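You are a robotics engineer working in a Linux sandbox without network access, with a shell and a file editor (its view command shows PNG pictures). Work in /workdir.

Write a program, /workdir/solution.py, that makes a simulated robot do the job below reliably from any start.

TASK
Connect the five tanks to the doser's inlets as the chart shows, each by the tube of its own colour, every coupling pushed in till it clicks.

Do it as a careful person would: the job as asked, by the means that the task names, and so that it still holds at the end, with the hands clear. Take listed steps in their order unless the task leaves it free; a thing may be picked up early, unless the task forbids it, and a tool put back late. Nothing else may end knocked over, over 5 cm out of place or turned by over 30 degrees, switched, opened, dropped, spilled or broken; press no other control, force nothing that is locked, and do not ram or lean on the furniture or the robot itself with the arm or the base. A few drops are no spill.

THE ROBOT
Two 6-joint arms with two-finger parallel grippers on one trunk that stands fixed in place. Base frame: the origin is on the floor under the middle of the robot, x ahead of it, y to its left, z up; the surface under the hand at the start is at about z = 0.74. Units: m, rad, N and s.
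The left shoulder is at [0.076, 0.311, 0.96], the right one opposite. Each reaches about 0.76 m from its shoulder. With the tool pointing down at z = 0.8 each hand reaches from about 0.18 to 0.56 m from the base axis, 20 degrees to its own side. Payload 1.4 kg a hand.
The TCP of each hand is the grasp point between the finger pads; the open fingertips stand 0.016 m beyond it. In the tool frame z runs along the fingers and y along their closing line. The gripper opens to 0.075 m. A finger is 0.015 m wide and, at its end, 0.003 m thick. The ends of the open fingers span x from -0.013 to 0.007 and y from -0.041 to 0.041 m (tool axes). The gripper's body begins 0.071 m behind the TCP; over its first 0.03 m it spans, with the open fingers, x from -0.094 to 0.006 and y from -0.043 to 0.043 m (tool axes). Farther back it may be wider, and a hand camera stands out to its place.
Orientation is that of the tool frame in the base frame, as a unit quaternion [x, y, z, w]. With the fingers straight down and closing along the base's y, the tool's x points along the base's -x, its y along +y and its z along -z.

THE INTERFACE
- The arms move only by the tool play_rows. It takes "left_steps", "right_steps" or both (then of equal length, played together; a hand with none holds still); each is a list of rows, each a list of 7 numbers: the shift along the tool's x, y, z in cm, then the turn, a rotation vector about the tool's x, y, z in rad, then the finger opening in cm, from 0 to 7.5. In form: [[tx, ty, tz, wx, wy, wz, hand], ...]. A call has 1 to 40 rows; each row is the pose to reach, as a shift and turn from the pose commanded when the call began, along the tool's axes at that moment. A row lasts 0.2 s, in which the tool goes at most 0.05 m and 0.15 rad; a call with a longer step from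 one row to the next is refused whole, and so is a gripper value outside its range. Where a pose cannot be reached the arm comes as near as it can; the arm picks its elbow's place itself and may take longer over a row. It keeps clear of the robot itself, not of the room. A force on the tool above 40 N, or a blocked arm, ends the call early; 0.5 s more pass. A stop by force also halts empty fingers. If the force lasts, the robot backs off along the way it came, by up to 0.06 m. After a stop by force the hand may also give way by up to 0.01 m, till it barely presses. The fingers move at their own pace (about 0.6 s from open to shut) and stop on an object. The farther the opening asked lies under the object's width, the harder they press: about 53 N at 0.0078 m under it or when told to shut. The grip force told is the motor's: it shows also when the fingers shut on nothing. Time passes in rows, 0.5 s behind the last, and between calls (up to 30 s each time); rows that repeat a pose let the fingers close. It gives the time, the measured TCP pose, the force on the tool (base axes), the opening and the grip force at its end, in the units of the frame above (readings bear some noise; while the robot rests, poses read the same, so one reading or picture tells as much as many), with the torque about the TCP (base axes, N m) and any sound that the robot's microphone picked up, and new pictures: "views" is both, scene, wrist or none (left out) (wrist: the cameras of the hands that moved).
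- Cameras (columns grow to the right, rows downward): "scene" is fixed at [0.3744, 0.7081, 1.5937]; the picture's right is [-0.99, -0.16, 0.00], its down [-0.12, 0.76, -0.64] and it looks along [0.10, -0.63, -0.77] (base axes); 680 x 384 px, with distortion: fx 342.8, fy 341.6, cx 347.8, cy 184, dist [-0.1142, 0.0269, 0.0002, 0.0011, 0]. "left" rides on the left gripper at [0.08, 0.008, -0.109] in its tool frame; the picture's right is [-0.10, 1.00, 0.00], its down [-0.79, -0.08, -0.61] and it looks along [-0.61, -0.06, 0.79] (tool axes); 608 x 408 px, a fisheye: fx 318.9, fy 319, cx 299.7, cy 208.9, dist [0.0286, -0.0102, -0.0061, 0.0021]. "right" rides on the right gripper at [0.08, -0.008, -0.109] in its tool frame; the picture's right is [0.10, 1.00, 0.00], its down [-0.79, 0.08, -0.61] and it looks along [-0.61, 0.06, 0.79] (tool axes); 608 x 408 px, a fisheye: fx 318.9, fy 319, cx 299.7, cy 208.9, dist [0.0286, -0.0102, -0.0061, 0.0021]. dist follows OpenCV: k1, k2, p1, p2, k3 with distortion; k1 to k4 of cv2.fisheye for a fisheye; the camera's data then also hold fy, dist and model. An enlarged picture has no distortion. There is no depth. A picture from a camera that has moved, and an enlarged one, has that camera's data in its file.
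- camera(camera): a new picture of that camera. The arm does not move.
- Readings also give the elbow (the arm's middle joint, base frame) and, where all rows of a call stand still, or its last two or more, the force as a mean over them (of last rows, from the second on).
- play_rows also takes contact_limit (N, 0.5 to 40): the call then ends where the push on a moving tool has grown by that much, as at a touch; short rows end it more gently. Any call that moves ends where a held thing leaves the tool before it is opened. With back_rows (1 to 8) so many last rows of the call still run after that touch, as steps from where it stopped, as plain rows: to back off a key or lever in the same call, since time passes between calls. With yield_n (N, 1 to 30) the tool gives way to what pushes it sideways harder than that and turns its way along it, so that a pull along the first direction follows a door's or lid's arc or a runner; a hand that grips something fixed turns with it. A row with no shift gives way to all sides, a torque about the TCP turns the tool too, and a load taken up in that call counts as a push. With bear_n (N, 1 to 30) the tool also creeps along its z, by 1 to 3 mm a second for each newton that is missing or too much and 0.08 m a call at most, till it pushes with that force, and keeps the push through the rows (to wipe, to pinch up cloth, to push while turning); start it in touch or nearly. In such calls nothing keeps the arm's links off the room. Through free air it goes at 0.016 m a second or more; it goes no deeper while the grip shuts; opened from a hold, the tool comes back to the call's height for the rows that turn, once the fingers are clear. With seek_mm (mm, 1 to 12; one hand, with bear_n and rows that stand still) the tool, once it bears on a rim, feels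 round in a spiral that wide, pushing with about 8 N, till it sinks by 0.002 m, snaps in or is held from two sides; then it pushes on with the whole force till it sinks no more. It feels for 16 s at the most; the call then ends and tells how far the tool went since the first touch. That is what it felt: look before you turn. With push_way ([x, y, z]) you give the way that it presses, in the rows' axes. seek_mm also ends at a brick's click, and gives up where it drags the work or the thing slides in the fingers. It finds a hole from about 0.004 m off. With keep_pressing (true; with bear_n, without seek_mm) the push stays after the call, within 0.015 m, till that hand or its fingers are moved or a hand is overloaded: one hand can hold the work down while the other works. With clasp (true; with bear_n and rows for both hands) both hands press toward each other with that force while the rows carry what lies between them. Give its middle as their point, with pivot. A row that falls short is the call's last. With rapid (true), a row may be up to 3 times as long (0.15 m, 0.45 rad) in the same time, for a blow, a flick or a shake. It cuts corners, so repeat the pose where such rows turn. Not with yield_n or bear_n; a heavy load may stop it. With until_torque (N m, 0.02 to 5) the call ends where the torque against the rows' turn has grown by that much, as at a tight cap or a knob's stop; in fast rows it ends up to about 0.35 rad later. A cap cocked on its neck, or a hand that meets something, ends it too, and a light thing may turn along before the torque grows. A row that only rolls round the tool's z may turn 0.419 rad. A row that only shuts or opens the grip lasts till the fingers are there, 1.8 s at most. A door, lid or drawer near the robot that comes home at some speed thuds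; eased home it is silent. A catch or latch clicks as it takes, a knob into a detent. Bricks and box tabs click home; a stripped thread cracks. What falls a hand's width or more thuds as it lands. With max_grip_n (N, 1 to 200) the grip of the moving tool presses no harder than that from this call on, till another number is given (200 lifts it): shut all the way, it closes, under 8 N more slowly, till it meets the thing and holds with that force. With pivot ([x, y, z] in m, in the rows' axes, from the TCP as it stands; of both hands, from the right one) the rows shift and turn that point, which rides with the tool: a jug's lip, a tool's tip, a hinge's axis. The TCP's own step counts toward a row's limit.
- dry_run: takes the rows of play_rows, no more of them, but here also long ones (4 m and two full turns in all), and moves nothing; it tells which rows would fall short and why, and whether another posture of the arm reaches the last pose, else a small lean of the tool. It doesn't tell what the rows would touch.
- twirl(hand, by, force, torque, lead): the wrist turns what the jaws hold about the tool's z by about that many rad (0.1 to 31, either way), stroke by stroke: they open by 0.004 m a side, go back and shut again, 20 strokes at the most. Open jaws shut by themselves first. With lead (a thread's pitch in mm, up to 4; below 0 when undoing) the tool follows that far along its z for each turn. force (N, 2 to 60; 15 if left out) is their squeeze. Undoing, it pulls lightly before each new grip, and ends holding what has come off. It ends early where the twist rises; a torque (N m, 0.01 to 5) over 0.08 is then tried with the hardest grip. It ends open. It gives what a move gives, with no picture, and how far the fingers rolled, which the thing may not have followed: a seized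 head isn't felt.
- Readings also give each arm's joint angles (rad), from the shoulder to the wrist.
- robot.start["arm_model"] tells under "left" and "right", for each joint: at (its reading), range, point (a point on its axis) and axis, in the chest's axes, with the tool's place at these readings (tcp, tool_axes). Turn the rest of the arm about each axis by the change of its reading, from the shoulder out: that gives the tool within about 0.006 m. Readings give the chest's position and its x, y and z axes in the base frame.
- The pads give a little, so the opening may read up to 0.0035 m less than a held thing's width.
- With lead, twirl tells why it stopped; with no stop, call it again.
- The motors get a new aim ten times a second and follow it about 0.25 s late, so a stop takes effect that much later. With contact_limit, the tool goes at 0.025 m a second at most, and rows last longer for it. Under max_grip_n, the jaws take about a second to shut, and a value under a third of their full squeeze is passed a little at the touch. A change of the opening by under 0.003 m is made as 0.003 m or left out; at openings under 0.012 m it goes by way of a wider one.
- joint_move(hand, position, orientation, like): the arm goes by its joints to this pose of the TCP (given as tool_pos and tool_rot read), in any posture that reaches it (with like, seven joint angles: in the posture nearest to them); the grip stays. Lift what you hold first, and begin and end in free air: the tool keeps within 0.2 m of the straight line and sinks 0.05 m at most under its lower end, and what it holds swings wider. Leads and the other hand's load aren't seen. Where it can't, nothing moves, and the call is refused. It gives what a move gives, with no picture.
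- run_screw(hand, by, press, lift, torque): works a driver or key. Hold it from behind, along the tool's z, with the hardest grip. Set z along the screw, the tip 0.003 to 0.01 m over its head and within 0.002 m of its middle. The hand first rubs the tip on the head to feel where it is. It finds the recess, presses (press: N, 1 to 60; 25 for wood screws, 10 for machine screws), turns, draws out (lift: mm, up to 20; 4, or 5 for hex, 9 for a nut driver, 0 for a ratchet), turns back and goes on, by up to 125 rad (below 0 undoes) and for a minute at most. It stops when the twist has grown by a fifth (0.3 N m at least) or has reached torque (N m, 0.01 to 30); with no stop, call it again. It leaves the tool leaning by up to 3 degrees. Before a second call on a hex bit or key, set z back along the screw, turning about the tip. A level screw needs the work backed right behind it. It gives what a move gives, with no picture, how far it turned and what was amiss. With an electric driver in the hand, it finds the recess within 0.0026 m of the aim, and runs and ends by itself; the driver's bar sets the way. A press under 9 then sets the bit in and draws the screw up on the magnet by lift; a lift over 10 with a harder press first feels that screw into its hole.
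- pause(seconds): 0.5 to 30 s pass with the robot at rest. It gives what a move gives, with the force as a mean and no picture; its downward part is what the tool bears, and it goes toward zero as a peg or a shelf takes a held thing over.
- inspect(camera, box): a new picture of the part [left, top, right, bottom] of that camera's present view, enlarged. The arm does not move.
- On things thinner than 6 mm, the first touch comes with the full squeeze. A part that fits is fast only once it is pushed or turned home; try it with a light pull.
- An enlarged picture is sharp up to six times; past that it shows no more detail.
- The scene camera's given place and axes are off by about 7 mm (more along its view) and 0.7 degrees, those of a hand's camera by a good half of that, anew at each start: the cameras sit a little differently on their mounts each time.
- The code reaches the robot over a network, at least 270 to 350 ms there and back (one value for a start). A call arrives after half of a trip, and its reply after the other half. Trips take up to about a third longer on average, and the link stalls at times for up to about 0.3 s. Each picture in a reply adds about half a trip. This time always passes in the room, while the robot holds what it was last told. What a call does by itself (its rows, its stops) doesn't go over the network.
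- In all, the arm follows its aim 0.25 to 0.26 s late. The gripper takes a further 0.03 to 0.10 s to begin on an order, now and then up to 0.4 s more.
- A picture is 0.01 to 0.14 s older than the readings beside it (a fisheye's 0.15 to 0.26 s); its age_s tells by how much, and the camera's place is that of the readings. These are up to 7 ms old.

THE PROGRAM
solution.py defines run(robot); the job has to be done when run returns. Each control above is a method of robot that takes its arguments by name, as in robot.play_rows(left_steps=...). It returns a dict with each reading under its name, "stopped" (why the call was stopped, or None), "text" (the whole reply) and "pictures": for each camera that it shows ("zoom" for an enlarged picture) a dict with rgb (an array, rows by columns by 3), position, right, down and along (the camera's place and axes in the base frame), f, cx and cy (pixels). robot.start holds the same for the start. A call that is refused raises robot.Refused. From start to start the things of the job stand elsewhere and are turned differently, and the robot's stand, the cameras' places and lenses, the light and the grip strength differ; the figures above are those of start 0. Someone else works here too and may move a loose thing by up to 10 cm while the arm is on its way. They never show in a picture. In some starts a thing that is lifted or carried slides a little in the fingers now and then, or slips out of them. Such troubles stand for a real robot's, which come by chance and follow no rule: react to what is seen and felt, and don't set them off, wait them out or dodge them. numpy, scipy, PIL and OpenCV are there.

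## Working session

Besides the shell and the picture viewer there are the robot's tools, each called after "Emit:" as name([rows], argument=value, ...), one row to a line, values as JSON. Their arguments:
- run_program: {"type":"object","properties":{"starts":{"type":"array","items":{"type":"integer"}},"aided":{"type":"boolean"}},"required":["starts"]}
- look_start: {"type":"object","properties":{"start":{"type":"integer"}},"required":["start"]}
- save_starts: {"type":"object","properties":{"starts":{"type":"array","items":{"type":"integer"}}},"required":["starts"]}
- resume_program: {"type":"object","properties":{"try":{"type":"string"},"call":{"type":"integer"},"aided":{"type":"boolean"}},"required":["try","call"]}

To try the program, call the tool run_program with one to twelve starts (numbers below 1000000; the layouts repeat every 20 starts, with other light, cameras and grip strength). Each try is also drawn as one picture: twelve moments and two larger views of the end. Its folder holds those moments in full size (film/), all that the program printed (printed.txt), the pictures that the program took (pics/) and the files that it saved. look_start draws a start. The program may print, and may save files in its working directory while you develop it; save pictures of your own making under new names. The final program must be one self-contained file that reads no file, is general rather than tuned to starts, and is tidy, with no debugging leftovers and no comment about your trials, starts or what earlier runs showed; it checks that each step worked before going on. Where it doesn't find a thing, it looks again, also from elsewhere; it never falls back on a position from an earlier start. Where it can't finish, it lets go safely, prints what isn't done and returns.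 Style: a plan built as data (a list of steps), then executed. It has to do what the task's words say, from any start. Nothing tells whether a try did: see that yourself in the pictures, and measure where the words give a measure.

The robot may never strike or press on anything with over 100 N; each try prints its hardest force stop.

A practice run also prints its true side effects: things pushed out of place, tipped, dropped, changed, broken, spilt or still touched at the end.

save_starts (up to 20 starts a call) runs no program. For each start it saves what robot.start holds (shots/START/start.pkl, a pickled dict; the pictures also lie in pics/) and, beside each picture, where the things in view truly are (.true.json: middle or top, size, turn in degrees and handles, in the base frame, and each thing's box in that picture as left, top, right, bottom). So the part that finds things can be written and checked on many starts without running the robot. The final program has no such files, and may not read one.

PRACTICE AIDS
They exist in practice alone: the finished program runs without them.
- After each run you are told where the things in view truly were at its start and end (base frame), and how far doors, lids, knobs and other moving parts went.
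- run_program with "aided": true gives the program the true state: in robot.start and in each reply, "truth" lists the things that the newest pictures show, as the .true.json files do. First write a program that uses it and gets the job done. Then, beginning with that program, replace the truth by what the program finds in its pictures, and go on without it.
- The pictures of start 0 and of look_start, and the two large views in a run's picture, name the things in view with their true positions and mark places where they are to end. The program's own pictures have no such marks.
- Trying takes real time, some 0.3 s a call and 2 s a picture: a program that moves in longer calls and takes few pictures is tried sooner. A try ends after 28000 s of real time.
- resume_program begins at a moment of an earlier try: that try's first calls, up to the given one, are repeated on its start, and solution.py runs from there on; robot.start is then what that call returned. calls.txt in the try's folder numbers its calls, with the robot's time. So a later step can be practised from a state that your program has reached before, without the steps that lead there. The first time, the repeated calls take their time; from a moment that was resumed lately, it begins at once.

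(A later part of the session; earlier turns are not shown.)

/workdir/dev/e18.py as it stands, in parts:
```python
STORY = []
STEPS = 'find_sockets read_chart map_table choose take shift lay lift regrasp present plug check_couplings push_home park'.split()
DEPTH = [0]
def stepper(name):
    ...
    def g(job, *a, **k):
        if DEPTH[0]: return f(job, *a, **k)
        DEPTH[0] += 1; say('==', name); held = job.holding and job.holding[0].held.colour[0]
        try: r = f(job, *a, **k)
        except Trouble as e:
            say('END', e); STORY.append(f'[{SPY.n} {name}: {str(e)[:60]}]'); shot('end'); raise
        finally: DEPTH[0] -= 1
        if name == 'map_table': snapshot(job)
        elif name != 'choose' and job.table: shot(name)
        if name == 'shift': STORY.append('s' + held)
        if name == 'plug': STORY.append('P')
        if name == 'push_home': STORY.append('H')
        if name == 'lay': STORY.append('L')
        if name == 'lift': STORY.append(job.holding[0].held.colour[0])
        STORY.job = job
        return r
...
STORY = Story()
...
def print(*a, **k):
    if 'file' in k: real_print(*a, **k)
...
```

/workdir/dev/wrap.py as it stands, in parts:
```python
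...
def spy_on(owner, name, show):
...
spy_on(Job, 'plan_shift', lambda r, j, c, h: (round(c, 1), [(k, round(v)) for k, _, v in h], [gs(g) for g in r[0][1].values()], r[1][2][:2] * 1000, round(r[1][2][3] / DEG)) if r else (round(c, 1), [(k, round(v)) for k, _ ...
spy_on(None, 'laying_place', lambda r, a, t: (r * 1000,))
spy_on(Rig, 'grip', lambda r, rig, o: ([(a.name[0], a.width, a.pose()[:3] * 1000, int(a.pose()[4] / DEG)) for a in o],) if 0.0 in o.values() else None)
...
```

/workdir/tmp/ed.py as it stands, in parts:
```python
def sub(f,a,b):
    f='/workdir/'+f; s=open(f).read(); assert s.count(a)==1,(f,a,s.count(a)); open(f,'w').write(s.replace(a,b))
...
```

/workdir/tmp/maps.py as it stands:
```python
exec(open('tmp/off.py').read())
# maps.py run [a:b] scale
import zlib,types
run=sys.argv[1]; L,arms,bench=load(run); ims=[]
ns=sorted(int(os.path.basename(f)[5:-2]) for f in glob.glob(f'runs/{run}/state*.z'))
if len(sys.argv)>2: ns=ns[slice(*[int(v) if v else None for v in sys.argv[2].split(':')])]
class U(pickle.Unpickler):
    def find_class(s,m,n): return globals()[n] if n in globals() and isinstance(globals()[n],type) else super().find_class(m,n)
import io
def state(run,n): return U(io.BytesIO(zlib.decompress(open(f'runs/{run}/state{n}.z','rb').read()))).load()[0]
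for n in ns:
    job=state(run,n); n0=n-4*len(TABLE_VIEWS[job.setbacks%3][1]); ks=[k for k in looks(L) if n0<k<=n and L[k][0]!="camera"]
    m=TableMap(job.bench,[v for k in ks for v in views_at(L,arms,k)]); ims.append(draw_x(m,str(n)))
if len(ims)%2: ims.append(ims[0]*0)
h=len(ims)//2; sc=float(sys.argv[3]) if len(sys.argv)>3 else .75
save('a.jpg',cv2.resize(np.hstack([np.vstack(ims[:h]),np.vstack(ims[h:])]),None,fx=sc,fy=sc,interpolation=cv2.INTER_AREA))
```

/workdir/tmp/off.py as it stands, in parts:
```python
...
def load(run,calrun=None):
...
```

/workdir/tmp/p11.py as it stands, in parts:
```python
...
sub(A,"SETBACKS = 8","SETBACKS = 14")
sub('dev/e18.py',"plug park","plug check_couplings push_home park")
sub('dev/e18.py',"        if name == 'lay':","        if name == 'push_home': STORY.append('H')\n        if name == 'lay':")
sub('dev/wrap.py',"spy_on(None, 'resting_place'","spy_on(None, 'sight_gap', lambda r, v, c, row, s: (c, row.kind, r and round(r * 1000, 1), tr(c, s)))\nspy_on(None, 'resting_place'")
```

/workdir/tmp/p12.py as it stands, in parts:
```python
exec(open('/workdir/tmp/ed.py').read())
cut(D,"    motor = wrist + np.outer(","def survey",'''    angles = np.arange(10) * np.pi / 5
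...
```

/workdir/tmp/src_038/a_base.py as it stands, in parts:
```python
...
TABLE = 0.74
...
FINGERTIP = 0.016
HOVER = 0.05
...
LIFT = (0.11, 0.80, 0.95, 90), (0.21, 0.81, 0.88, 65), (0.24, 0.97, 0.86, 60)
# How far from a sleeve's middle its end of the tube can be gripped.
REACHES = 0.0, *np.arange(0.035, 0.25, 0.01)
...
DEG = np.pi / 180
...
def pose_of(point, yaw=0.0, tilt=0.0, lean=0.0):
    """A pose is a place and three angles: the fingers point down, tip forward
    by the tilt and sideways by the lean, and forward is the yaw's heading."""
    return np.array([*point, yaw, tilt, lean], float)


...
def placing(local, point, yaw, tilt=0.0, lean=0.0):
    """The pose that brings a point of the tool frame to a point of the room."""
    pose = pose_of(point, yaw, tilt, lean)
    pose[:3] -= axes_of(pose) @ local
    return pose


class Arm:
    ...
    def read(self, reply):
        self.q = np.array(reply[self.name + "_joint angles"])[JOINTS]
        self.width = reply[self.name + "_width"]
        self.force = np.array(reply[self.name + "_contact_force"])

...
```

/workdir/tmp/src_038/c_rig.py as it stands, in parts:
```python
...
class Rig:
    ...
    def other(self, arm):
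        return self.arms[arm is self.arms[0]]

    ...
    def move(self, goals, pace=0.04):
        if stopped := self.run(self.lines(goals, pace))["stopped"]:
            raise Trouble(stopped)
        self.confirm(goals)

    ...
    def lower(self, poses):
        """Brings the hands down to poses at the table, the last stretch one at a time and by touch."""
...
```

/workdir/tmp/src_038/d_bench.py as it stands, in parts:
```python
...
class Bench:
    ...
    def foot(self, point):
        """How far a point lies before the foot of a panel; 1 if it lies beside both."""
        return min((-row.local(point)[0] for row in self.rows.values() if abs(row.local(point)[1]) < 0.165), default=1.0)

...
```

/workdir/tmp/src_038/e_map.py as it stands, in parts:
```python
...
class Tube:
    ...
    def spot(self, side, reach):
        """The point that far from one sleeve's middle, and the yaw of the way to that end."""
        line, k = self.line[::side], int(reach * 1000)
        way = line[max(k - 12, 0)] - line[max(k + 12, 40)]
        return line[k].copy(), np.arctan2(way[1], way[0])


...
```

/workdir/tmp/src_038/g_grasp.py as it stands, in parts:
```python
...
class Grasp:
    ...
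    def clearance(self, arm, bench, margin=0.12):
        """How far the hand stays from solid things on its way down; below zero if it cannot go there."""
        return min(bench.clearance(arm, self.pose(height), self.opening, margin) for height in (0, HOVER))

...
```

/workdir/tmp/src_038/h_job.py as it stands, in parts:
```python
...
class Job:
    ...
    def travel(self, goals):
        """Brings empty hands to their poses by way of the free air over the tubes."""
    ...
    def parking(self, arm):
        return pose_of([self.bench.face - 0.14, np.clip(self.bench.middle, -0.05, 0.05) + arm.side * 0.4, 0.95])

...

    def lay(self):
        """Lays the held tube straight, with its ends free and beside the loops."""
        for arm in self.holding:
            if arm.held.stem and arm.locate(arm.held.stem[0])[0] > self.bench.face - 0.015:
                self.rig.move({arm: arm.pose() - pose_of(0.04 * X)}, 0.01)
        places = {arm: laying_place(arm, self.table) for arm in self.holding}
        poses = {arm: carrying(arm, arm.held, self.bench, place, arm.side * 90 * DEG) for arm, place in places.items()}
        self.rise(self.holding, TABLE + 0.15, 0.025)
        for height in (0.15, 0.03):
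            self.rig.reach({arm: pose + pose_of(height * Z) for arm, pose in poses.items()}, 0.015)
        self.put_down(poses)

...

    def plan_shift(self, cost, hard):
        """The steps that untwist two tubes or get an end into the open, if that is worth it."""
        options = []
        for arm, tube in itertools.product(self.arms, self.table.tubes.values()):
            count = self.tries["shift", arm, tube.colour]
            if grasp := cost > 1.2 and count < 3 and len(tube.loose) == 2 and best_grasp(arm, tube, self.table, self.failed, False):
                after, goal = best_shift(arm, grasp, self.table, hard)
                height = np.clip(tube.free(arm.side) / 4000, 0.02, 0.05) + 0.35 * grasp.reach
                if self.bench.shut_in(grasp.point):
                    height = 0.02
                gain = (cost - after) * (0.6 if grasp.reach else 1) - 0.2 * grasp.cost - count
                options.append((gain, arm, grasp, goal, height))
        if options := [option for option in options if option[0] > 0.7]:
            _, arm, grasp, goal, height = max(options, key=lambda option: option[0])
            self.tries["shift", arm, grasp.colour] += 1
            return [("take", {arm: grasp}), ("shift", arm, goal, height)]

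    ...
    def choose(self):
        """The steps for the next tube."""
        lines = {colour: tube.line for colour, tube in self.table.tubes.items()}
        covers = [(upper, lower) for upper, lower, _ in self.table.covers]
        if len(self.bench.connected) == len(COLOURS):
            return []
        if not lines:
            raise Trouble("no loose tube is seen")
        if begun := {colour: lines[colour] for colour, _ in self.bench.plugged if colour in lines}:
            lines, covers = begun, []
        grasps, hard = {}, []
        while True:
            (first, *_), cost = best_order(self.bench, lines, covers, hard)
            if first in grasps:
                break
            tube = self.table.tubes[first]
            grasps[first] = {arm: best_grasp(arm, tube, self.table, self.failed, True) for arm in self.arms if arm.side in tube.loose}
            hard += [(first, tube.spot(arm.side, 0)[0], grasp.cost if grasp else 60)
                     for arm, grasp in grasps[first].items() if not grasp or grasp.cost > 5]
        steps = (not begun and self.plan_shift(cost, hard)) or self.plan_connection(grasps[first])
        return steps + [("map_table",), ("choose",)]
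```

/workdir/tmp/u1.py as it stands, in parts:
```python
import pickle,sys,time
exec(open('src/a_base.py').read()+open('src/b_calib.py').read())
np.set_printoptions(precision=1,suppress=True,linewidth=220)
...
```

```bash
cd /workdir; cat src/d_bench.py src/e_map.py src/g_grasp.py src/g_order.py
```

```text
# --------------------------------------------------------------- the bench

class Bench:
    """The rack, the doser and the couplings that are plugged into them."""

    def __init__(self, rows):
        self.rows = rows
        self.face, self.middle, _ = np.mean([row.middle for row in rows.values()], 0)
        self.numbers = {}
        self.plugged = set()

    def socket(self, colour, kind):
        return self.rows[kind].sockets[self.numbers[colour, kind]]

    def boxes(self):
        """Each solid thing as its row and its least and greatest depth, side and height."""
        for kind, row in self.rows.items():
            for near, far, half, top in BODIES[kind]:
                yield row, np.array([near, -half, TABLE]), np.array([far, half, top])
        for colour, kind in self.plugged:
            row = self.rows[kind]
            socket = row.local(self.socket(colour, kind))
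            yield row, socket - [0.055, SLEEVE_RADIUS, SLEEVE_RADIUS], socket + [0, SLEEVE_RADIUS, SLEEVE_RADIUS]

    def depth(self, colour, points):
        """How far points lie inside the loop that this tube makes when connected: two legs and a half circle."""
        left, right = (self.socket(colour, kind)[1] for kind in PITCH)
        radius = (left - right) / 2
        beyond = self.face - points[..., 0] - (TUBE_LENGTH + 0.03 - np.pi * radius) / 2
        return radius - np.hypot(points[..., 1] - (left + right) / 2, np.maximum(beyond, 0))

    def hindrance(self, colour, points):
        """The cost of having to take sleeves at these points once this tube is connected."""
        depth, near = self.depth(colour, points), np.interp(self.face - points[..., 0], (0.06, 0.10), (1, 0))
        return (8 + 4 * near) * np.clip(depth / 0.035 + 1 + near, 0, 1) + 20 * np.maximum(depth, 0)

    def shut_in(self, point):
        """How far a point would have to go to be clear of the loops that are there."""
        return max([0.0] + [self.depth(colour, point) + 0.01 for colour in self.connected])

    def foot(self, point):
        """How far a point lies before the foot of a panel; 1 if it lies beside both."""
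        return min((-row.local(point)[0] for row in self.rows.values() if abs(row.local(point)[1]) < 0.165), default=1.0)

    def holds(self, point):
        """Whether an end may be put down there."""
        return 0.04 < self.face - point[0] < 0.185 and SIDE_LIMITS[0] < point[1] < self.middle + SIDE_LIMITS[1]

    @property
    def connected(self):
        return [colour for colour in COLOURS if all((colour, kind) in self.plugged for kind in PITCH)]

    def clearance(self, arm, pose, opening, margin):
        """How far the hand stays from solid things; below zero also where its joints lack that margin."""
        if not arm.reaches(pose, margin):
            return -1.0
        q = arm.solve(pose)
        points, reckoned = (hand_points(arm, frame, opening) for frame in (arm.frame(q), arm.chain(q)))
        least = (reckoned[:, 0] - np.interp(reckoned[:, 2], *TRUNK)).min()
        for row, low, high in self.boxes():
            out = np.abs(row.local(points) - (low + high) / 2) - (high - low) / 2
            least = min(least, (np.linalg.norm(np.maximum(out, 0), axis=1) + np.minimum(out.max(1), 0)).min())
        return least

    def hides(self, eye, points):
        hidden = np.zeros(points.shape[:-1], bool)
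        for row, low, high in itertools.islice(self.boxes(), sum(map(len, BODIES.values()))):
            start, ray = row.local(eye), row.local(points) - row.local(eye) + 1e-9
            cuts = (np.array([low - [0, 0.005, 0], high + 0.005]) - start)[:, None, None] / ray
            hidden |= cuts.min(0).max(-1) < np.minimum(cuts.max(0).min(-1), 1.001)
        return hidden


def hand_points(arm, frame, opening):
    """Points on the outside of the fingers, the gripper, the camera and the wrist's motor. The fingers count as
    thinner toward their tips than they are, since a fingertip may slide down a panel."""
    place, tool, axes, _ = frame
    sections = np.r_[np.linspace([0.016, -0.013, opening / 2 - 0.004], [-0.071, -0.094, 0.043], 10),
                     np.linspace([-0.085, -0.094, 0.043], [-0.14, -0.094, 0.043], 4)]
    local = [[x, side * half, z] for z, front, half in sections
             for x in np.linspace(front, 0.007, 5) for side in (-1, 0, 1)]
    local += [arm.mount[0] + [0.012, side * 0.015, 0] for side in (-1, 0, 1)]
    wrist = place + tool @ [-0.044, 0, -0.1665]
    outward = axes[4] * np.sign(axes[4] @ (wrist - arm.point[0]))
    angles = np.arange(10) * np.pi / 5
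    ring = 0.03 * (np.outer(np.cos(angles), tool[:, 2]) + np.outer(np.sin(angles), np.cross(outward, tool[:, 2])))
    return np.concatenate([place + np.array(local) @ tool.T, *[wrist + out * outward + ring for out in np.linspace(0, 0.1, 5)]])


def survey(rig):
    """Finds the two rows of sockets and calibrates the arms on them."""
    views, found = [], []

    def look_from(poses):
        rig.reach(dict(zip(rig.arms, poses)))
        for view in rig.look(rig.arms):
            views.append(view)
            found.extend((view, *row) for row in socket_rows(view, dark_spots(view)))

    rig.confirm(rig.arms)
    rig.grip({arm: 0.075 for arm in rig.arms})
    for x, y, z, tilt in SEARCH_VIEWS:
        look_from([pose_of([x, y + arm.side * 0.175, z], 0, tilt * DEG) for arm in rig.arms])
        if {kind for _, kind, _, _ in found} == set(PITCH):
            break
    else:
        raise Trouble("the rack and the doser were not both found")
    middles = [np.median([places[2] for _, k, places, _ in found if k == kind], 0) for kind in PITCH]
    for spots in CALIBRATION_VIEWS:
        look_from([pose_of([middle[0] - back, middle[1] + y, z], yaw * DEG, tilt * DEG)
                   for middle, (back, y, z, yaw, tilt) in zip(middles, spots)])
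    rows, miss = calibrate(rig.arms, views, found)
    if miss > 1.0:
        raise Trouble("the arms could not be calibrated")
    return Bench(rows), views


# --------------------------------------------------------------- the tubes

class Tube:
    """A tube as it lies: its line from the left sleeve to the right one, a point for each millimetre."""

    def __init__(self, colour, line, loose, breaks):
        self.colour, self.line, self.loose = colour, line, loose
        self.breaks = breaks  # each colour that hides this tube, and where it begins and ends to do so

    def place(self, side, point):
        """How many millimetres from one sleeve's middle the line passes the point."""
        return np.linalg.norm(self.line[::side] - point, axis=1).argmin()

    def free(self, side):
        """How many millimetres of this end have nothing lying on them."""
        return min((self.place(side, point) for _, *points in self.breaks for point in points), default=len(self.line))

    def spot(self, side, reach):
        """The point that far from one sleeve's middle, and the yaw of the way to that end."""
        line, k = self.line[::side], int(reach * 1000)
        way = line[max(k - 12, 0)] - line[max(k + 12, 40)]
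        return line[k].copy(), np.arctan2(way[1], way[0])


class TableMap:
    """The table from above, a cell for each millimetre, with the tubes that lie on it."""

    def __init__(self, bench, views, earlier=None):
        self.bench = bench
        self.corner = np.array([bench.face + 0.08, bench.middle + 0.56, TABLE + 0.005])
        points = grid(self.corner, -X, -Y, np.arange(320) / 1000, np.arange(1160) / 1000)
        self.rgb, best = np.zeros(points.shape, np.float32), np.zeros(points.shape[:2])
        for view in views:
            near = view.sees(points) * (1 + 0.3 * (view is not view.whole)) / np.linalg.norm(points - view.eye, axis=2)
            better = (near > best) & ~bench.hides(view.eye, points)
            self.rgb[better], best[better] = view.sample(points)[better], near[better]
        self.labels = colour_labels(self.rgb)
        self.tubes = {colour: tube for colour in COLOURS if (tube := self.trace(colour))}
        # Two colours can blend into a third, so a tube counts as lying on another only where it passes by.
        self.covers = [(upper, lower, first) for lower, tube in self.tubes.items() for upper, first, last in tube.breaks
                       if self.passes(upper, first) or self.passes(upper, last)]
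        # A crossing that a loop has come to hide is still there.
        self.covers += [(upper, lower, point) for upper, lower, point in (earlier.covers if earlier else ())
                        if self.passes(upper, point) and self.passes(lower, point)
                        and any(colour in bench.connected and np.linalg.norm(first - point) < 0.025
                                for colour, first, _ in self.tubes[lower].breaks)]

    def passes(self, colour, point):
        return colour in self.tubes and np.linalg.norm(self.tubes[colour].line - point, axis=1).min() < 0.008

    def points(self, cells):
        return self.corner - np.c_[cells, np.zeros(len(cells))] / 1000

    def cells(self, points):
        cells = np.round((self.corner - points)[..., :2] * 1000).astype(int)
        return np.clip(cells, 0, np.array(self.labels.shape) - 1)

    def sleeves(self, own, count):
        thick, found = cv2.GaussianBlur(own.astype(np.float32), (0, 0), 5), []
        while len(found) < count and thick.max() > 0.55:
            row, column = np.unravel_index(thick.argmax(), thick.shape)
            near = np.argwhere(thick > 0.8 * thick.max())
            found.append(near[np.hypot(*(near - [row, column]).T) < 22].mean(0).round().astype(int))
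            cv2.circle(thick, (int(column), int(row)), 35, 0, -1)
        return sorted(found, key=lambda cell: cell[1])

    def trace(self, colour):
        loose = [side for side, kind in ((1, "rack"), (-1, "doser")) if (colour, kind) not in self.bench.plugged]
        own = self.labels == list(COLOURS).index(colour)
        ends = self.sleeves(own, len(loose))
        if not loose or len(ends) < len(loose):
            return None
        if len(loose) == 1:
            fast = self.cells(self.bench.socket(colour, "doser" if loose == [1] else "rack") - 0.08 * X)
            ends = [ends[0], fast][::loose[0]]
        cost = np.where(self.labels >= 0, 5, 15) * (1 - cv2.GaussianBlur(own.astype(np.float32), (0, 0), 1.2)) + 1
        path = cheapest_path(cost, *ends)
        line = gaussian_filter1d(path.astype(float), 3, axis=0, mode="nearest")
        line[[0, -1]] = ends
        along = np.r_[0, np.linalg.norm(np.diff(line, axis=0), axis=1).cumsum()]
        line = np.transpose([np.interp(np.arange(along[-1]), along, part) for part in line.T])
        return Tube(colour, self.points(line), loose, self.breaks(path[32:-32], own)) if len(line) > 200 else None

    def breaks(self, path, own):
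        """The other colours that show where a tube's own colour is broken."""
        found, labels = [], self.labels[tuple(path.T)]
        for first, last in np.flatnonzero(np.diff(np.r_[True, own[tuple(path.T)], True])).reshape(-1, 2):
            counts = np.bincount(labels[first:last] + 1, minlength=6)[1:]
            found += [(colour, *self.points(path[[first, last - 1]])) for colour, count in zip(COLOURS, counts) if count > 1]
        return found

    def foreign(self, colour):
        """Points of all other tubes and their couplings."""
        mask = ((self.labels >= 0) & (self.labels != list(COLOURS).index(colour))).astype(np.uint8)
        mask = cv2.morphologyEx(mask, cv2.MORPH_OPEN, np.ones((2, 2), np.uint8))
        for tube in (tube for tube in self.tubes.values() if tube.colour != colour):
            mask[tuple(self.cells(tube.line).T)] = 1
            for side in tube.loose:
                middle, yaw = tube.spot(side, 0)
                ends = self.cells(middle + np.outer([-SLEEVE_HALF - CONE, SLEEVE_HALF + STEM], heading(yaw)))
                cv2.line(mask, *ends[:, ::-1].tolist(), 1, 7)
        return self.points(np.argwhere(mask))


def cheapest_path(cost, start, end):
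    number = np.arange(cost.size).reshape(cost.shape)
    pairs = [(number[:, 1:], number[:, :-1], 1), (number[1:], number[:-1], 1),
             (number[1:, 1:], number[:-1, :-1], 2 ** 0.5), (number[1:, :-1], number[:-1, 1:], 2 ** 0.5)]
    one, other = (np.concatenate([pair[k].ravel() for pair in pairs]) for k in (0, 1))
    length = np.concatenate([np.full(pair[0].size, pair[2]) for pair in pairs])
    graph = coo_matrix((length * (cost.flat[one] + cost.flat[other]), (one, other)), (cost.size, cost.size))
    before = dijkstra(graph.tocsr(), False, number[tuple(end)], True)[1]
    path = [number[tuple(start)]]
    while before[path[-1]] >= 0:
        path.append(before[path[-1]])
    return np.transpose(np.unravel_index(path, cost.shape))


# ------------------------------------------------------------------ grasps

@dataclass
class Grasp:
    """A way to take one end of a tube from the table."""
    colour: str
    point: np.ndarray
    yaw: float
    reach: float = 0.0  # from the sleeve's middle along the tube
    flipped: bool = False  # the hand faces the tube's middle
    tilt: float = 0.0
    lean: float = 0.0
    opening: float = 0.034
    cost: float = 0.0
    stem: tuple = None  # once seen in the hand: the stem's tip in the tool frame, and the tilt that holds it level

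    @property
    def radius(self):
        return TUBE_RADIUS if self.reach else SLEEVE_RADIUS

    def pose(self, height=0.0):
        """The hand's pose with the open fingers that high over the table."""
        local = HELD if self.tilt else np.array([-0.002, 0, FINGERTIP - self.radius])
        yaw = (self.yaw + np.pi * self.flipped + np.pi) % (2 * np.pi) - np.pi
        pose = placing(local, self.point, yaw, self.tilt, self.lean)
        back = rot(Z * yaw) @ rot(X * self.lean) @ Z
        pose[:3] += back * (height + (self.opening / 2 + 0.003) * abs(np.tan(self.lean)))
        return pose

    def clearance(self, arm, bench, margin=0.12):
        """How far the hand stays from solid things on its way down; below zero if it cannot go there."""
        return min(bench.clearance(arm, self.pose(height), self.opening, margin) for height in (0, HOVER))

    def turn_to(self, yaw, arm, bench):
        """Takes that yaw or, since the fingers straighten an end as they close, one near it at which the hand fits."""
        for turn in (0, 8, -8, 16, -16, 24, -24):
            self.yaw = yaw + turn * DEG
            if self.clearance(arm, bench, 0) > -0.002:
                return True
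        return False


def side_gap(foreign, point, yaw, length=0.016):
    """How far to the side of a point the nearest foreign thing lies."""
    along, aside = ((foreign - point) @ rot(Z * yaw))[:, :2].T
    return np.abs(aside[np.abs(along) < length]).min(initial=0.05)


def best_grasp(arm, tube, table, failed, to_plug):
    """The grasp of this hand's end with the most room, away from the spots where one has failed."""
    bench, foreign, options = table.bench, table.foreign(tube.colour), []
    # An end inside a loop is pushed out from behind; taken up from there, the tube would wind round the loop.
    way_out = bench.shut_in(tube.spot(arm.side, 0)[0])
    least = way_out + 0.04 if way_out and not to_plug else 0.0
    for reach in (reach for reach in REACHES if least <= reach < (0.13 if to_plug else 0.25)):
        point, yaw = tube.spot(arm.side, reach)
        grasp = Grasp(tube.colour, point, yaw, reach)
        point[2] = TABLE + grasp.radius
        room = side_gap(foreign, point, yaw) - grasp.radius
        play = np.clip(min(room, bench.foot(point) - grasp.radius) / 2 - 0.0015, 0.0035, 0.009)
        grasp.opening = 2 * (grasp.radius + play)
        misses = sum(np.linalg.norm(point - spot) < 0.015 for spot in failed)
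        grasp.cost = (15 * reach + (reach > 0) + 500 * max(0.012 - room, 0) + 1000 * max(0.006 - room, 0) + 3 * misses
                      + (12 if to_plug else 2) * (bench.shut_in(point) > 0))
        # Leaning fingers stay higher the wider they are open; next to its sleeve a tube is raised enough for that.
        for flipped, lean in itertools.product((False, True), (0, 10, 18, 25)[:3 if not reach else 4 if reach < 0.05 else 2]):
            away = -np.sign(np.sin(yaw)) * (-1 if flipped else 1)
            options.append(replace(grasp, flipped=flipped, lean=away * lean * DEG,
                                   opening=2 * (grasp.radius + min(play, 0.011 - 0.00027 * lean)),
                                   cost=grasp.cost + 0.4 * flipped + 0.05 * lean))
        if to_plug and not reach and not misses:
            options.append(replace(grasp, tilt=PLUG_TILT, cost=grasp.cost - 1))
    best = None
    for option in sorted(options, key=lambda option: option.cost):
        if best and option.cost >= best.cost:
            break
        clearance = option.clearance(arm, bench)
        option.cost += 200 * max(0.014 - clearance, 0)
        if clearance > 0.003 and not (best and best.cost < option.cost):
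            best = option
    return best


def resting_place(arm, table, liked):
    """A free spot, best that far before the face, where the held end can be put down and its sleeve taken again."""
    bench, held, foreign, options = table.bench, arm.held, table.foreign(arm.held.colour), []
    for back, out, turn in itertools.product(np.arange(0.07, 0.185, 0.01), np.arange(0.2, 0.56, 0.02), (0, 12)):
        point = np.array([bench.face - back, bench.middle + arm.side * out, TABLE + SLEEVE_RADIUS])
        yaw = arm.side * (90 - turn) * DEG
        room = min(side_gap(foreign, point, yaw, 0.035), side_gap(foreign, point - held.reach * heading(yaw), yaw))
        cost = 200 * max(0.035 - room, 0) + 4 * out + 12 * abs(back - liked) + 0.04 * turn
        if SIDE_LIMITS[0] < point[1] and point[1] - bench.middle < SIDE_LIMITS[1]:
            options.append((cost + 10 * max(0.34 - out, 0) * bool(bench.plugged), point, yaw))
    for _, point, yaw in sorted(options, key=lambda option: option[0]):
        again = Grasp(held.colour, point, yaw, tilt=PLUG_TILT)
        down = replace(held, point=point - held.reach * heading(yaw) + (held.radius - SLEEVE_RADIUS) * Z,
                       yaw=yaw, lean=0.0)
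        inner = replace(again, point=point - 0.02 * heading(yaw), yaw=yaw + arm.side * 8 * DEG)
        if min(grasp.clearance(arm, bench) for grasp in (inner, again, down)) > 0.012:
            return down, again
    raise Trouble(f"there is no place to put the {held.colour} tube down")


def laying_place(arm, table):
    """A free spot for the held end, near its line, that none of the other tubes' loops will run round."""
    bench, held, foreign, options = table.bench, arm.held, table.foreign(arm.held.colour), []
    sockets = [bench.socket(colour, kind)[1] for colour in COLOURS if colour != held.colour for kind in PITCH]
    y, yaw = (min(sockets) + max(sockets)) / 2 + arm.side * (TUBE_LENGTH / 2 - 0.004), arm.side * 90 * DEG
    for kind in PITCH:
        if (held.colour, kind) in bench.plugged:
            y = bench.socket(held.colour, kind)[1] + arm.side * (TUBE_LENGTH - 0.09)
    for back in np.arange(0.06, 0.186, 0.003):
        point = np.array([bench.face - back, y, TABLE + held.radius])
        room = min(side_gap(foreign, point, yaw, 0.03), side_gap(foreign, point - held.reach * heading(yaw), yaw))
        cost = 200 * max(0.026 - room, 0) + 12 * abs(point[0] - held.point[0]) + 60 * max(0.075 - back, back - 0.17, 0)
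        options.append((cost, point - held.reach * heading(yaw)))
    return min(options, key=lambda option: option[0])[1]


def carrying(arm, held, bench, point, yaw, leeway=np.inf):
    """The pose that holds the grasped point there with the end at that yaw, or as near to both as the arm can."""
    ways = itertools.product(range(-90, 91, 10), range(-6, 15), (0, 10, -10))
    for change, turn, shift, lean in sorted((abs(way[0]) + 12 * abs(way[1]) + abs(way[2]) / 2, *way) for way in ways):
        if change > leeway:
            break
        pose = replace(held, point=point + X * shift / 100, yaw=yaw + turn * DEG, lean=lean * DEG).pose()
        if bench.clearance(arm, pose, 2 * held.radius, 0.08) > 0.012:
            return pose
    raise Trouble(f"the {arm.name} hand cannot carry its end to {point.round(2)}")


# --------------------------------------------------------------- the order

def knots(covers):
    """How many of the pairs (upper, lower) belong to tubes that lie, by way of others or not, on each other."""
    above = set(covers)
    for via in COLOURS:
        above |= {(top, bottom) for top, one in above for other, bottom in above if one == other == via}
    return sum((lower, upper) in above for upper, lower in covers)


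def best_order(bench, lines, covers, hard):
    """The order in which the tubes get least in each other's way, and its cost. A tube that lies on another would be
    carried off with it. A sleeve is hard to grip beside another tube, at the foot of a panel or inside a loop; hard
    lists the colour, place and cost of ends that are known to be so."""
    colours = list(lines)
    points = np.array([line[np.linspace(0, len(line) - 1, 60).astype(int)] for line in lines.values()])
    ends, thickness = points[:, [0, -1]], np.r_[[SLEEVE_RADIUS] * 2, [TUBE_RADIUS] * 56, [SLEEVE_RADIUS] * 2]
    back = bench.face - ends[..., 0]
    cramped = ((back < 0.026) & (np.abs(ends[..., 1] - bench.middle) < 0.33)).sum(1)
    gaps = (np.linalg.norm(ends[:, :, None, None] - points, axis=4) - thickness).min(3)
    # The price of taking the tube of each row before that of each column.
    price = np.clip(500 * (0.018 - gaps), 0, 4).sum(1) + 0.5 * cramped + 0.05 * (back.sum(1) > back.sum(1)[:, None])
    for upper, lower in covers:
        price[colours.index(lower), colours.index(upper)] += 20
    known = np.array([sum(cost for which, point, cost in hard if which == colour and np.linalg.norm(pair - point, axis=1).min() < 0.03)
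                      for colour, pair in zip(colours, ends)]) / 2
    turns = np.arange(len(lines))
    orders = np.array(list(itertools.permutations(turns)))
    # An end that a loop would shut in can be shifted before that, unless a tube lies against it till then.
    against = (gaps.transpose(2, 0, 1) < 0.014) & (turns != turns[:, None])[..., None]
    stuck = np.logical_or.accumulate(against[orders[:, ::-1]], axis=1)[:, ::-1]
    shut = np.array([bench.hindrance(colour, ends) for colour in colours])[orders]
    shut *= np.where(stuck, 1, 0.7 / (1 + turns)[:, None, None])
    costs = ((price[orders] + shut.sum(3)) * (orders.argsort(1)[:, None] > turns[:, None])).sum((1, 2)) + known[orders[:, 0]]
    always = 10 * knots(covers) + 4 * cramped.sum() + known.sum()
    always += sum(bench.hindrance(colour, ends).sum() for colour in bench.connected)
    return [colours[k] for k in orders[costs.argmin()]], costs.min() + always


def lies_on(piece, tube):
    """Whether a piece of tube, laid down from its last point to its first, comes to lie on that tube."""
    x, y = tube.line[tube.line[:, 1].argsort(), :2].T
    beside = (piece[:, 1] > y[0] - 0.02) & (piece[:, 1] < y[-1] + 0.02)
    aside = piece[:, 0] - np.interp(piece[:, 1], y, x)
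    close = (beside & (np.abs(aside) < 0.005))[:2 * len(piece) // 3]
    return close.any() or (beside.any() and aside[beside][0] * aside[beside][-1] < 0)


def best_shift(arm, grasp, table, hard):
    """Where the grasped end is best drawn or swung to: the cost of the order then, and the hand's pose there."""
    bench, tube, foreign = table.bench, table.tubes[grasp.colour], table.foreign(grasp.colour)
    line, lines = tube.line[::arm.side], {colour: other.line for colour, other in table.tubes.items()}
    pivot = int(np.clip(tube.free(arm.side) - 12, 20, min(280 + 600 * grasp.reach, len(line) - 170)))
    covers = [(upper, lower, tube.place(arm.side, point) if upper == tube.colour else pivot)
              for upper, lower, point in table.covers]
    drag = 0.005 + 0.003 * sum(tube.colour in cover[:2] for cover in covers)
    options = []
    for turn, pull in itertools.product(np.arange(-28, 29, 2) * DEG, range(0, 170, 15)):
        yaw = arm.side * 90 * DEG + turn
        piece = line[pivot] + np.outer(np.arange(pivot + pull, 0, -1) / 1000, heading(yaw))
        swung = abs(np.cross(unit(line[0] - line[pivot]), piece[0] - line[0])[2]) > 0.025
        hand = np.r_[(piece[0] - grasp.reach * heading(yaw))[:2], grasp.point[2]]
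        depths = [bench.depth(colour, np.array([grasp.point, hand])) for colour in bench.connected]
        if (not bench.holds(piece[0]) or (swung and (pivot < 1000 * grasp.reach + 30 or bench.shut_in(grasp.point)))
                or not (swung or pull > 15) or any(start > 0 and end < -0.04 or start < 0 < end for start, end in depths)):
            continue
        after = [(upper, lower) for upper, lower, place in covers if place >= pivot or not swung]
        after += [(tube.colour, other.colour) for other in table.tubes.values() if other is not tube
                  and lies_on(piece, other) and (swung or (tube.colour, other.colour) not in after)]
        # The far end may or may not follow.
        costs = [best_order(bench, lines | {tube.colour: np.r_[piece, line[pivot:len(line) - drawn]]}, after, hard)[1]
                 for drawn in {0, pull}]
        cost = (0.8 * max(costs) + 0.2 * min(costs)
                + 100 * max(0.02 - side_gap(foreign, piece[0], yaw, 0.03), 0) + 4 * abs(piece[0, 0] - line[0, 0])
                + drag * pull + 0.3 * abs(turn) + 20 * max(piece[0, 0] + 0.06 - bench.face, 0))
        options.append((cost, hand, yaw))
    for cost, hand, yaw in sorted(options, key=lambda option: option[0])[:60]:
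        with suppress(Trouble):
            return cost, carrying(arm, grasp, bench, hand, yaw, 25)
    return np.inf, None
```

```bash
cd /workdir; python tmp/maps.py 038_start121 4:12 0.62
```

```text
(no output)
```

View /workdir/tmp/a.jpg

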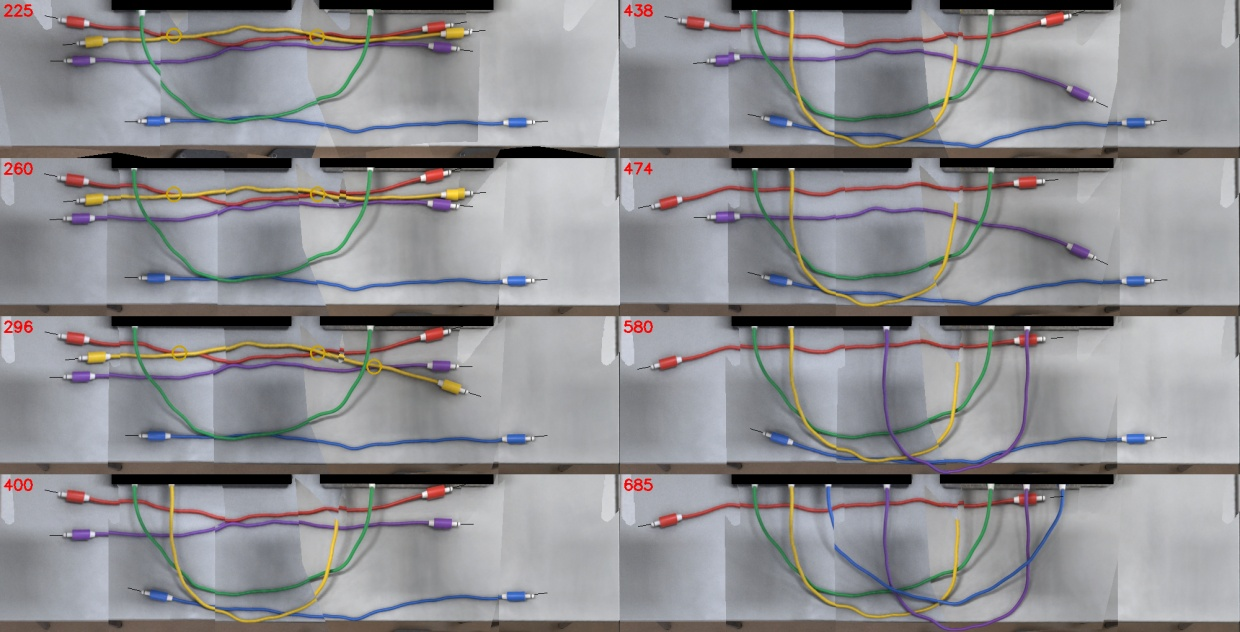

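```bash
cd /workdir; cat tmp/w13.py; cat tmp/w12.py; python tmp/w13.py 038_start121 438;  python tmp/w13.py 038_start121 474; ls runs/038_start127/*.z | sed 's/.*state//;s/.z//' | sort -n | tr '\n' ' '; grep -E "plan_|END" runs/038_start127/dev.txt | cut -c1-200 | head -40; python tmp/maps.py 038_start127 5: 0.5
```

```text
src=open('tmp/w12.py').read().split('J=[')[0]; exec(src)
_b=best_shift
def best_shift(arm,g,t,h):
    r=_b(arm,g,t,h); print(arm.name,g.colour,'r',g.reach,'c%.1f'%g.cost,'after %.1f'%r[0],None if r[1] is None else (r[1][:2]-g.point[:2])*1000); return r
_o=Job.plan_shift
def ps(j,c,h): print('cost',c,h); return _o(j,c,h)
Job.plan_shift=ps
for n in sys.argv[2].split(','): print(one((sys.argv[1],int(n)))[1])
exec(open('tmp/off.py').read())
# w12.py run:n,n,... ... : replan at saved states
import zlib,io
from multiprocessing import Pool
class U(pickle.Unpickler):
    def find_class(s,m,n): return globals()[n] if n in globals() and isinstance(globals()[n],type) else super().find_class(m,n)
def one(a):
    run,n=a; L,arms,bench=load(run)
    job=U(io.BytesIO(zlib.decompress(open(f'runs/{run}/state{n}.z','rb').read()))).load()[0]
    if not hasattr(job,'tries'): job.tries=Counter(('shift',*x) for x in job.shifted)
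    n0=n-4*len(TABLE_VIEWS[job.setbacks%3][1]); ks=[k for k in looks(L) if n0<k<=n and L[k][0]!='camera']
    m=job.table=TableMap(job.bench,[v for k in ks for v in views_at(L,arms,k)]); b=job.bench; t0=time.time()
    im=np.ascontiguousarray(draw_x(m,f'{run[-3:]} {n}'))
    pts=grid(m.corner,-X,-Y,np.arange(320)/1000,np.arange(1160)/1000)[65:,70:1070]
    for c in b.connected: im[np.abs(b.depth(c,pts))<0.0006]=BGR[c]
    try: st=job.choose()
    except Trouble as e: return im,f'{run} {n} {e}'
    if not st: return im,'done'
    o,cost=best_order(b,{c:t.line for c,t in m.tubes.items()},[c[:2] for c in m.covers],[])
    for a,g in st[0][1].items():
        cv2.drawMarker(im,(m.cells(g.point)[::-1]-[70,65]).tolist(),(255,255,255),0,18,2)
        if st[1][0]=='shift': cv2.arrowedLine(im,*(m.cells(np.array([g.point,st[1][2][:3]]))[:,::-1]-[70,65]).tolist(),(255,255,0),2)
    return im,f"{run} {n} {''.join(k[0] for k in o)} {cost:.1f} {st[1][0]} "+' '.join(f'{g.colour[0]}{a.name[0].upper()} r{g.reach*100:.0f} c{g.cost:.1f}' for a,g in st[0][1].items())+f' {time.time()-t0:.0f}s'
J=[(a.split(':')[0],int(n)) for a in sys.argv[1:] for n in a.split(':')[1].split(',')]
R=Pool(2).map(one,J); ims=[r[0] for r in R]
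for r in R: print(r[1])
if len(ims)%2: ims.append(ims[0]*0)
h=len(ims)//2
save('a.jpg',cv2.resize(np.hstack([np.vstack(ims[:h]),np.vstack(ims[h:])]),None,fx=.7,fy=.7,interpolation=cv2.INTER_AREA))
cost 40.453402482984956 [('red', array([ 0.4, -0. ,  0.7]), 60)]
left red r 0.0 c0.0 after 34.3 [-41.   40.9]
left blue r 0.0 c0.0 after 40.6 [-0.6 29.2]
left purple r 0.0 c0.0 after 40.6 [ 2.  28.9]
right blue r 0.0 c0.4 after 40.7 [31.6  0.1]
right purple r 0.0 c0.4 after 40.6 [26.  -9.1]
038_start121 438 rbp 5.6 shift rL r0 c0.0 2s
cost 49.36517660050059 [('red', array([0.4, 0. , 0.7]), 60)]
left red r 0.0 c0.0 after 49.6 [-26.7  -7.5]
left blue r 0.0 c0.0 after 49.6 [-0.8 29.2]
left purple r 0.0 c0.0 after 49.5 [ 1.  28.1]
right blue r 0.0 c0.4 after 49.6 [33.2  1. ]
right purple r 0.0 c0.4 after 49.5 [25.8 -9.4]
038_start121 474 rbp 12.0 lift pL r0 c0.0 pR r0 c0.4 2s
25 57 90 120 152 184 284 418 470 506 548 627 658 691 769 807 900 935 973 1054 [25] plan_shift 69.6 [('yellow', 11)] ['red [ 339 -113] yaw -106 reach 0 F t0 l-0 o27 c0.4'] [ 385.7 -183.1] 90
[57] plan_shift 21.7 [] ['green [368  59] yaw 77 reach 21  t0 l-0 o18 c4.4'] [364.2 119.2] 80
[90] plan_shift 25.9 [] ['green [366 113] yaw 75 reach 21 F t0 l0 o19 c4.5'] [347.1 119.8] -96
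[120] plan_shift 27.6 [] ['green [367 166] yaw 71 reach 15 F t0 l0 o19 c3.6'] [354.3 187.6] -98
[152] plan_shift 15.5 [] ['yellow [ 431 -237] yaw -91 reach 0  t0 l18 o27 c1.7'] [ 394.7 -279.9] -98
[184] plan_shift 8.2 []
[184] plan_connection ['red [439 396] yaw 73 reach 0  t0 l-0 o33 c0.0', 'red [378 -98] yaw -91 reach 9 F t0 l-0 o14 c2.8'] 
[284] plan_shift 5.9 []
[284] plan_connection ['blue [257 262] yaw 90 reach 6 F t0 l0 o23 c2.2', 'blue [ 274 -263] yaw -86 reach 0  t0 l0 o33 c0.0'] 
[382] END the blue coupling did not click into the doser
[418] plan_connection ['blue [ 302 -273] yaw -83 reach 0  t0 l0 o33 c0.0'] bg bp bp bp bp bp
[446] END the blue coupling is not seen where it was
[470] plan_connection ['blue [ 322 -317] yaw -93 reach 0  t0 l0 o33 c0.0'] 
[496] END the blue coupling is not seen where it was
[506] plan_connection ['blue [ 350 -304] yaw -83 reach 0  t47 l0 o33 c-1.0'] 
[548] plan_shift 6.7 []
[548] plan_connection ['purple [340 352] yaw 68 reach 0  t47 l0 o33 c-1.0', 'purple [ 301 -168] yaw -72 reach 5  t0 l0 o12 c2.5'] 
[627] plan_shift 43.3 [('yellow', 60)] ['yellow [ 389 -280] yaw -98 reach 0  t0 l0 o33 c0.0'] [ 392.8 -324.4] -92
[658] plan_shift 56.0 [('yellow', 60)] ['yellow [ 387 -324] yaw -91 reach 0  t0 l0 o33 c0.0'] [ 389.7 -368.2] -90
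[691] plan_shift 50.2 [('yellow', 27)]
[691] plan_connection ['green [375 316] yaw 67 reach 0  t47 l0 o33 c-1.0', 'green [ 337 -246] yaw -74 reach 0  t0 l0 o33 c0.0'] 
[769] plan_shift 69.0 [('yellow', 29)]
[769] plan_connection ['yellow [415  85] yaw 80 reach 13 F t0 l10 o12 c28.8', 'yellow [ 385 -371] yaw -91 reach 0  t0 l0 o33 c0.0'] 
[793] END the left hand missed its tube
[807] plan_shift 61.0 [('yellow', 23)]
[807] plan_connection ['yellow [408  92] yaw 78 reach 13 F t0 l0 o12 c23.1', 'yellow [ 386 -369] yaw -90 reach 0  t0 l0 o33 c0.0'] 
[840] END the yellow tube has moved
[900] plan_shift 27.6 [('yellow', 15)] ['yellow [316 219] yaw 41 reach 12  t0 l-0 o14 c4.7'] [347.1 254.3] 78
[935] plan_shift 6.5 [] ['yellow [382 350] yaw 60 reach 0  t0 l-18 o27 c1.2'] [354.  372.4] 82
[973] plan_shift 0.5 []
[973] plan_connection ['yellow [351 364] yaw 72 reach 0  t47 l0 o33 c-1.0', 'yellow [ 298 -190] yaw -78 reach 0  t0 l0 o31 c0.0'] 
```

View /workdir/tmp/a.jpg

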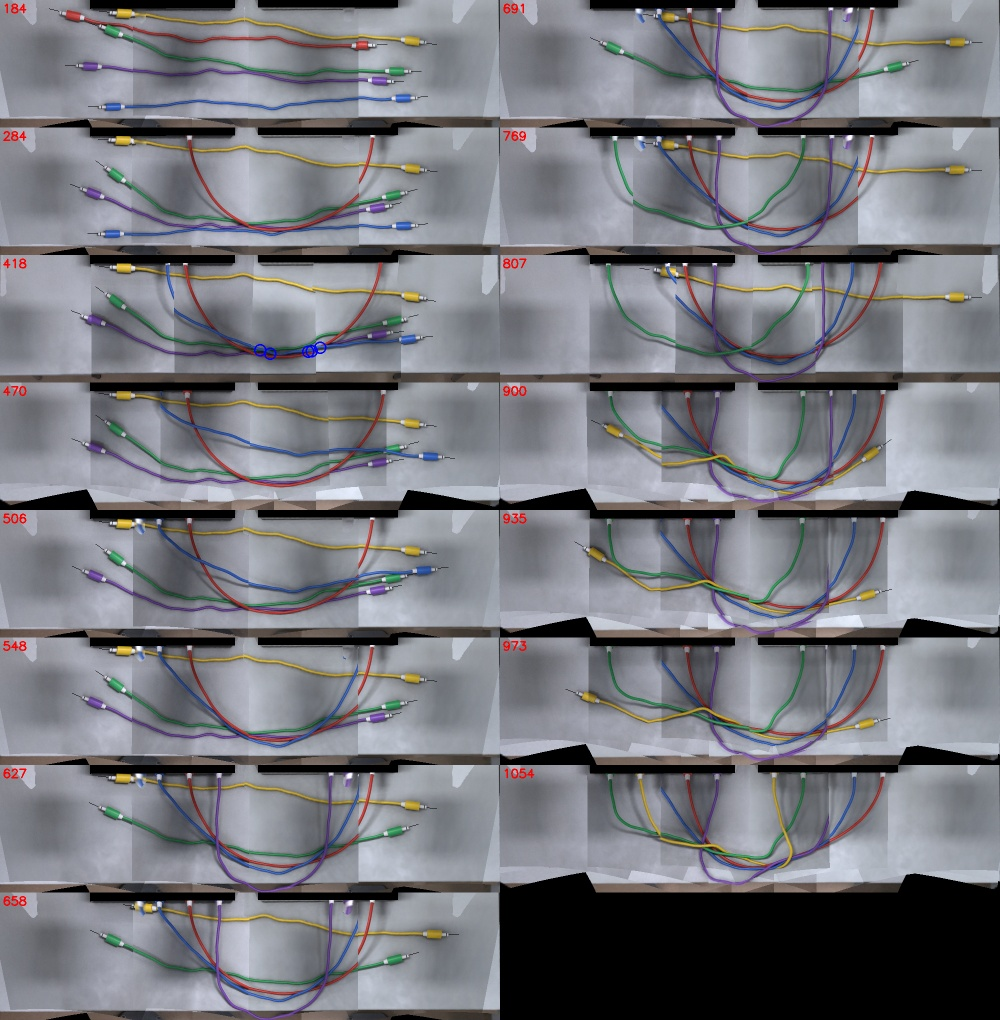

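```bash
cd /workdir; python - <<'E'
exec(open('/workdir/tmp/ed.py').read())
sub('src/g_grasp.py','''def resting_place(arm, table, liked):''','''def sweeping(arm, tube, bench):
    """If this hand's end lies at the foot of a panel: the pose in which the shut fingertips stand behind it, against
    the panel, and the pose to which they sweep it."""
    gap = bench.foot(tube.spot(arm.side, 0)[0])
    for reach, way in itertools.product(np.arange(0.03, 0.2, 0.01) if gap < FOOT else (), (arm.side, -arm.side)):
        point, tip = tube.spot(arm.side, reach)[0], np.array([-0.002, 0, FINGERTIP])
        back = bench.foot(point)
        behind = np.r_[point[0] + back - 0.003, point[1], TABLE + 0.0015]
        first = placing(tip, behind, way * 90 * DEG, 0, -way * 30 * DEG)
        last = placing(tip, behind - (back + 2 * FOOT - gap - 0.008) * X, way * 90 * DEG, 0, -way * 10 * DEG)
        if 0.005 < back < 0.07 and all(bench.clearance(arm, pose + pose_of([0, aside, up]), 0.008, 0.08) > 0.002
                                      for pose in (first, last) for aside in (-0.008, 0.008) for up in (0, 0.03)):
            return first + pose_of(0.002 * X), last


def resting_place(arm, table, liked):''')
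sub('src/a_base.py','''# How far from a sleeve's middle''','''# A sleeve that lies nearer than this to a panel is swept away from it.
FOOT = 0.022
# How far from a sleeve's middle''')
sub('src/h_job.py','''    def lay(self):''','''    def sweep(self, arm, first, last):
        """Slides the shut fingertips down a panel and draws them along the table, with what lies at the panel's foot."""
        rig, arm.opening = self.rig, 0.0
        self.travel({arm: first + pose_of([-0.012, 0, 0.03]), rig.other(arm): self.parking(rig.other(arm))})
        rig.move({arm: first + pose_of(0.02 * Z)}, 0.005)
        rig.lower({arm: first})
        rig.move({arm: last + pose_of((arm.pose()[2] - first[2]).clip(-0.005, 0) * Z)}, 0.005)
        rig.move({arm: last + pose_of([0.005, 0, HOVER])}, 0.02)

    def lay(self):''')
sub('src/h_job.py','''    def plan_shift(self, cost, hard):''','''    def plan_sweep(self):
        """The step that gets an end off the foot of a panel, while no loop is in the way yet."""
        for arm, tube in itertools.product(self.arms, self.table.tubes.values()):
            if arm.side in tube.loose and self.tries["sweep", arm, tube.colour] < 3 and (poses := sweeping(arm, tube, self.bench)):
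                self.tries["sweep", arm, tube.colour] += 1
                return [("sweep", arm, *poses)]

    def plan_shift(self, cost, hard):''')
sub('src/h_job.py','''        if begun := {''','''        if steps := self.plan_sweep():
            return steps + [("map_table",), ("choose",)]
        if begun := {''')
sub('dev/e18.py',"choose take shift","choose sweep take shift")
sub('dev/e18.py',"        if name == 'plug'","        if name == 'sweep': STORY.append('W' + a[0].name[0])\n        if name == 'plug'")
sub('dev/wrap.py',"spy_on(None, 'laying_place'","spy_on(None, 'sweeping', lambda r, a, t, b: r and (a.name[0], t.colour, round(b.foot(t.spot(a.side, 0)[0]) * 1000), r[0][:3] * 1000, r[0][3:] / DEG, r[1][:3] * 1000))\nspy_on(None, 'laying_place'")
E
cat > tmp/w14.py <<'E'
exec(open('tmp/off.py').read())
import zlib,io
class U(pickle.Unpickler):
    def find_class(s,m,n): return globals()[n] if n in globals() and isinstance(globals()[n],type) else super().find_class(m,n)
for d in sorted(glob.glob('runs/'+sys.argv[1]+'*')):
    out=[]
    for n in sorted(int(os.path.basename(f)[5:-2]) for f in glob.glob(d+'/state*.z')):
        job=U(io.BytesIO(zlib.decompress(open(f'{d}/state{n}.z','rb').read()))).load()[0]
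        for a,t in itertools.product(job.arms,job.table.tubes.values()):
            e=t.spot(a.side,0)[0]; g=job.bench.foot(e)
            if a.side in t.loose and g<FOOT:
                r=sweeping(a,t,job.bench)
                out.append(f'{n}:{t.colour[0]}{a.name[0].upper()}{g*1000:.0f}'+(f'>{abs(r[0][1]-e[1])*100:.0f}' if r else '-'))
    if out: print(d[5:],*out)
E
python tmp/w14.py 038; python tmp/w14.py 036; cat tmp/addres.sh; cat dev/res.py
```

```text
038_start121 25:gL9>11 57:gL9>10 91:gL17>10 260:rR12- 296:rR13- 400:rR13- 438:rR14-
038_start123 25:yR20>3 60:yR19>3 94:yR20>3 127:yR21>3
038_start124 25:bL10>10
038_start126 25:gL10>5
038_start127 25:yL9>15 57:yL8>14 90:yL7>17 90:gL19>5 120:yL8>18 120:gL21>4 152:yL9>18 184:yL10>11 284:yL10>16 418:yL10>16 470:yL9>16 506:yL11>16 548:yL10>16 627:yL10- 658:yL14>16 691:yL18>13 769:yL18>13 807:yL18>13
038_start128 25:yL18>3
038_start139 25:rR22>3 161:rR22>3
036_start100 482:gR15>3
036_start101 25:gL9>10 57:gL8>10 57:pR15>2 90:pR15>2 156:rR18>3
036_start104 25:bL9>10
036_start106 25:gL10>5 400:yR22-
036_start107 25:yL10>15 59:yL10>15 91:yL12>10 124:yL13>10 157:yL16>6
036_start109 25:rR12>3 55:rR15>3 87:rR14>3
036_start118 25:rR14>2 58:rR16>2 91:rR20>2
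#!/bin/bash
# addres.sh run n
echo "$1 $2 $(awk -v n=$2 '$1==n{print $2}' /workdir/runs/$1/calls.txt)" >> /workdir/tmp/resume.txt

def run(robot):
    global SPY
    SPY = Spy(robot)
    name, n = min((abs(float(l.split()[2]) - robot.start['clock']), l.split()[:2]) for l in open('/workdir/tmp/resume.txt'))[1]
    old = restore(name, int(n))[0]
    if not hasattr(old, 'tries'): old.tries = Counter()
    old.up = 0
    job, plan = old, PLAN[2:]
    try:
        while plan:
            name, *arguments = plan.pop(0)
            try: plan[:0] = getattr(job, name)(*arguments) or []
            except Trouble as trouble:
                if job.setbacks >= 9: break
                plan = job.recover()
    except Exception: STORY.append(traceback.format_exc()[-600:])
    real_print(len(job.bench.connected), SPY.n, *STORY)
```

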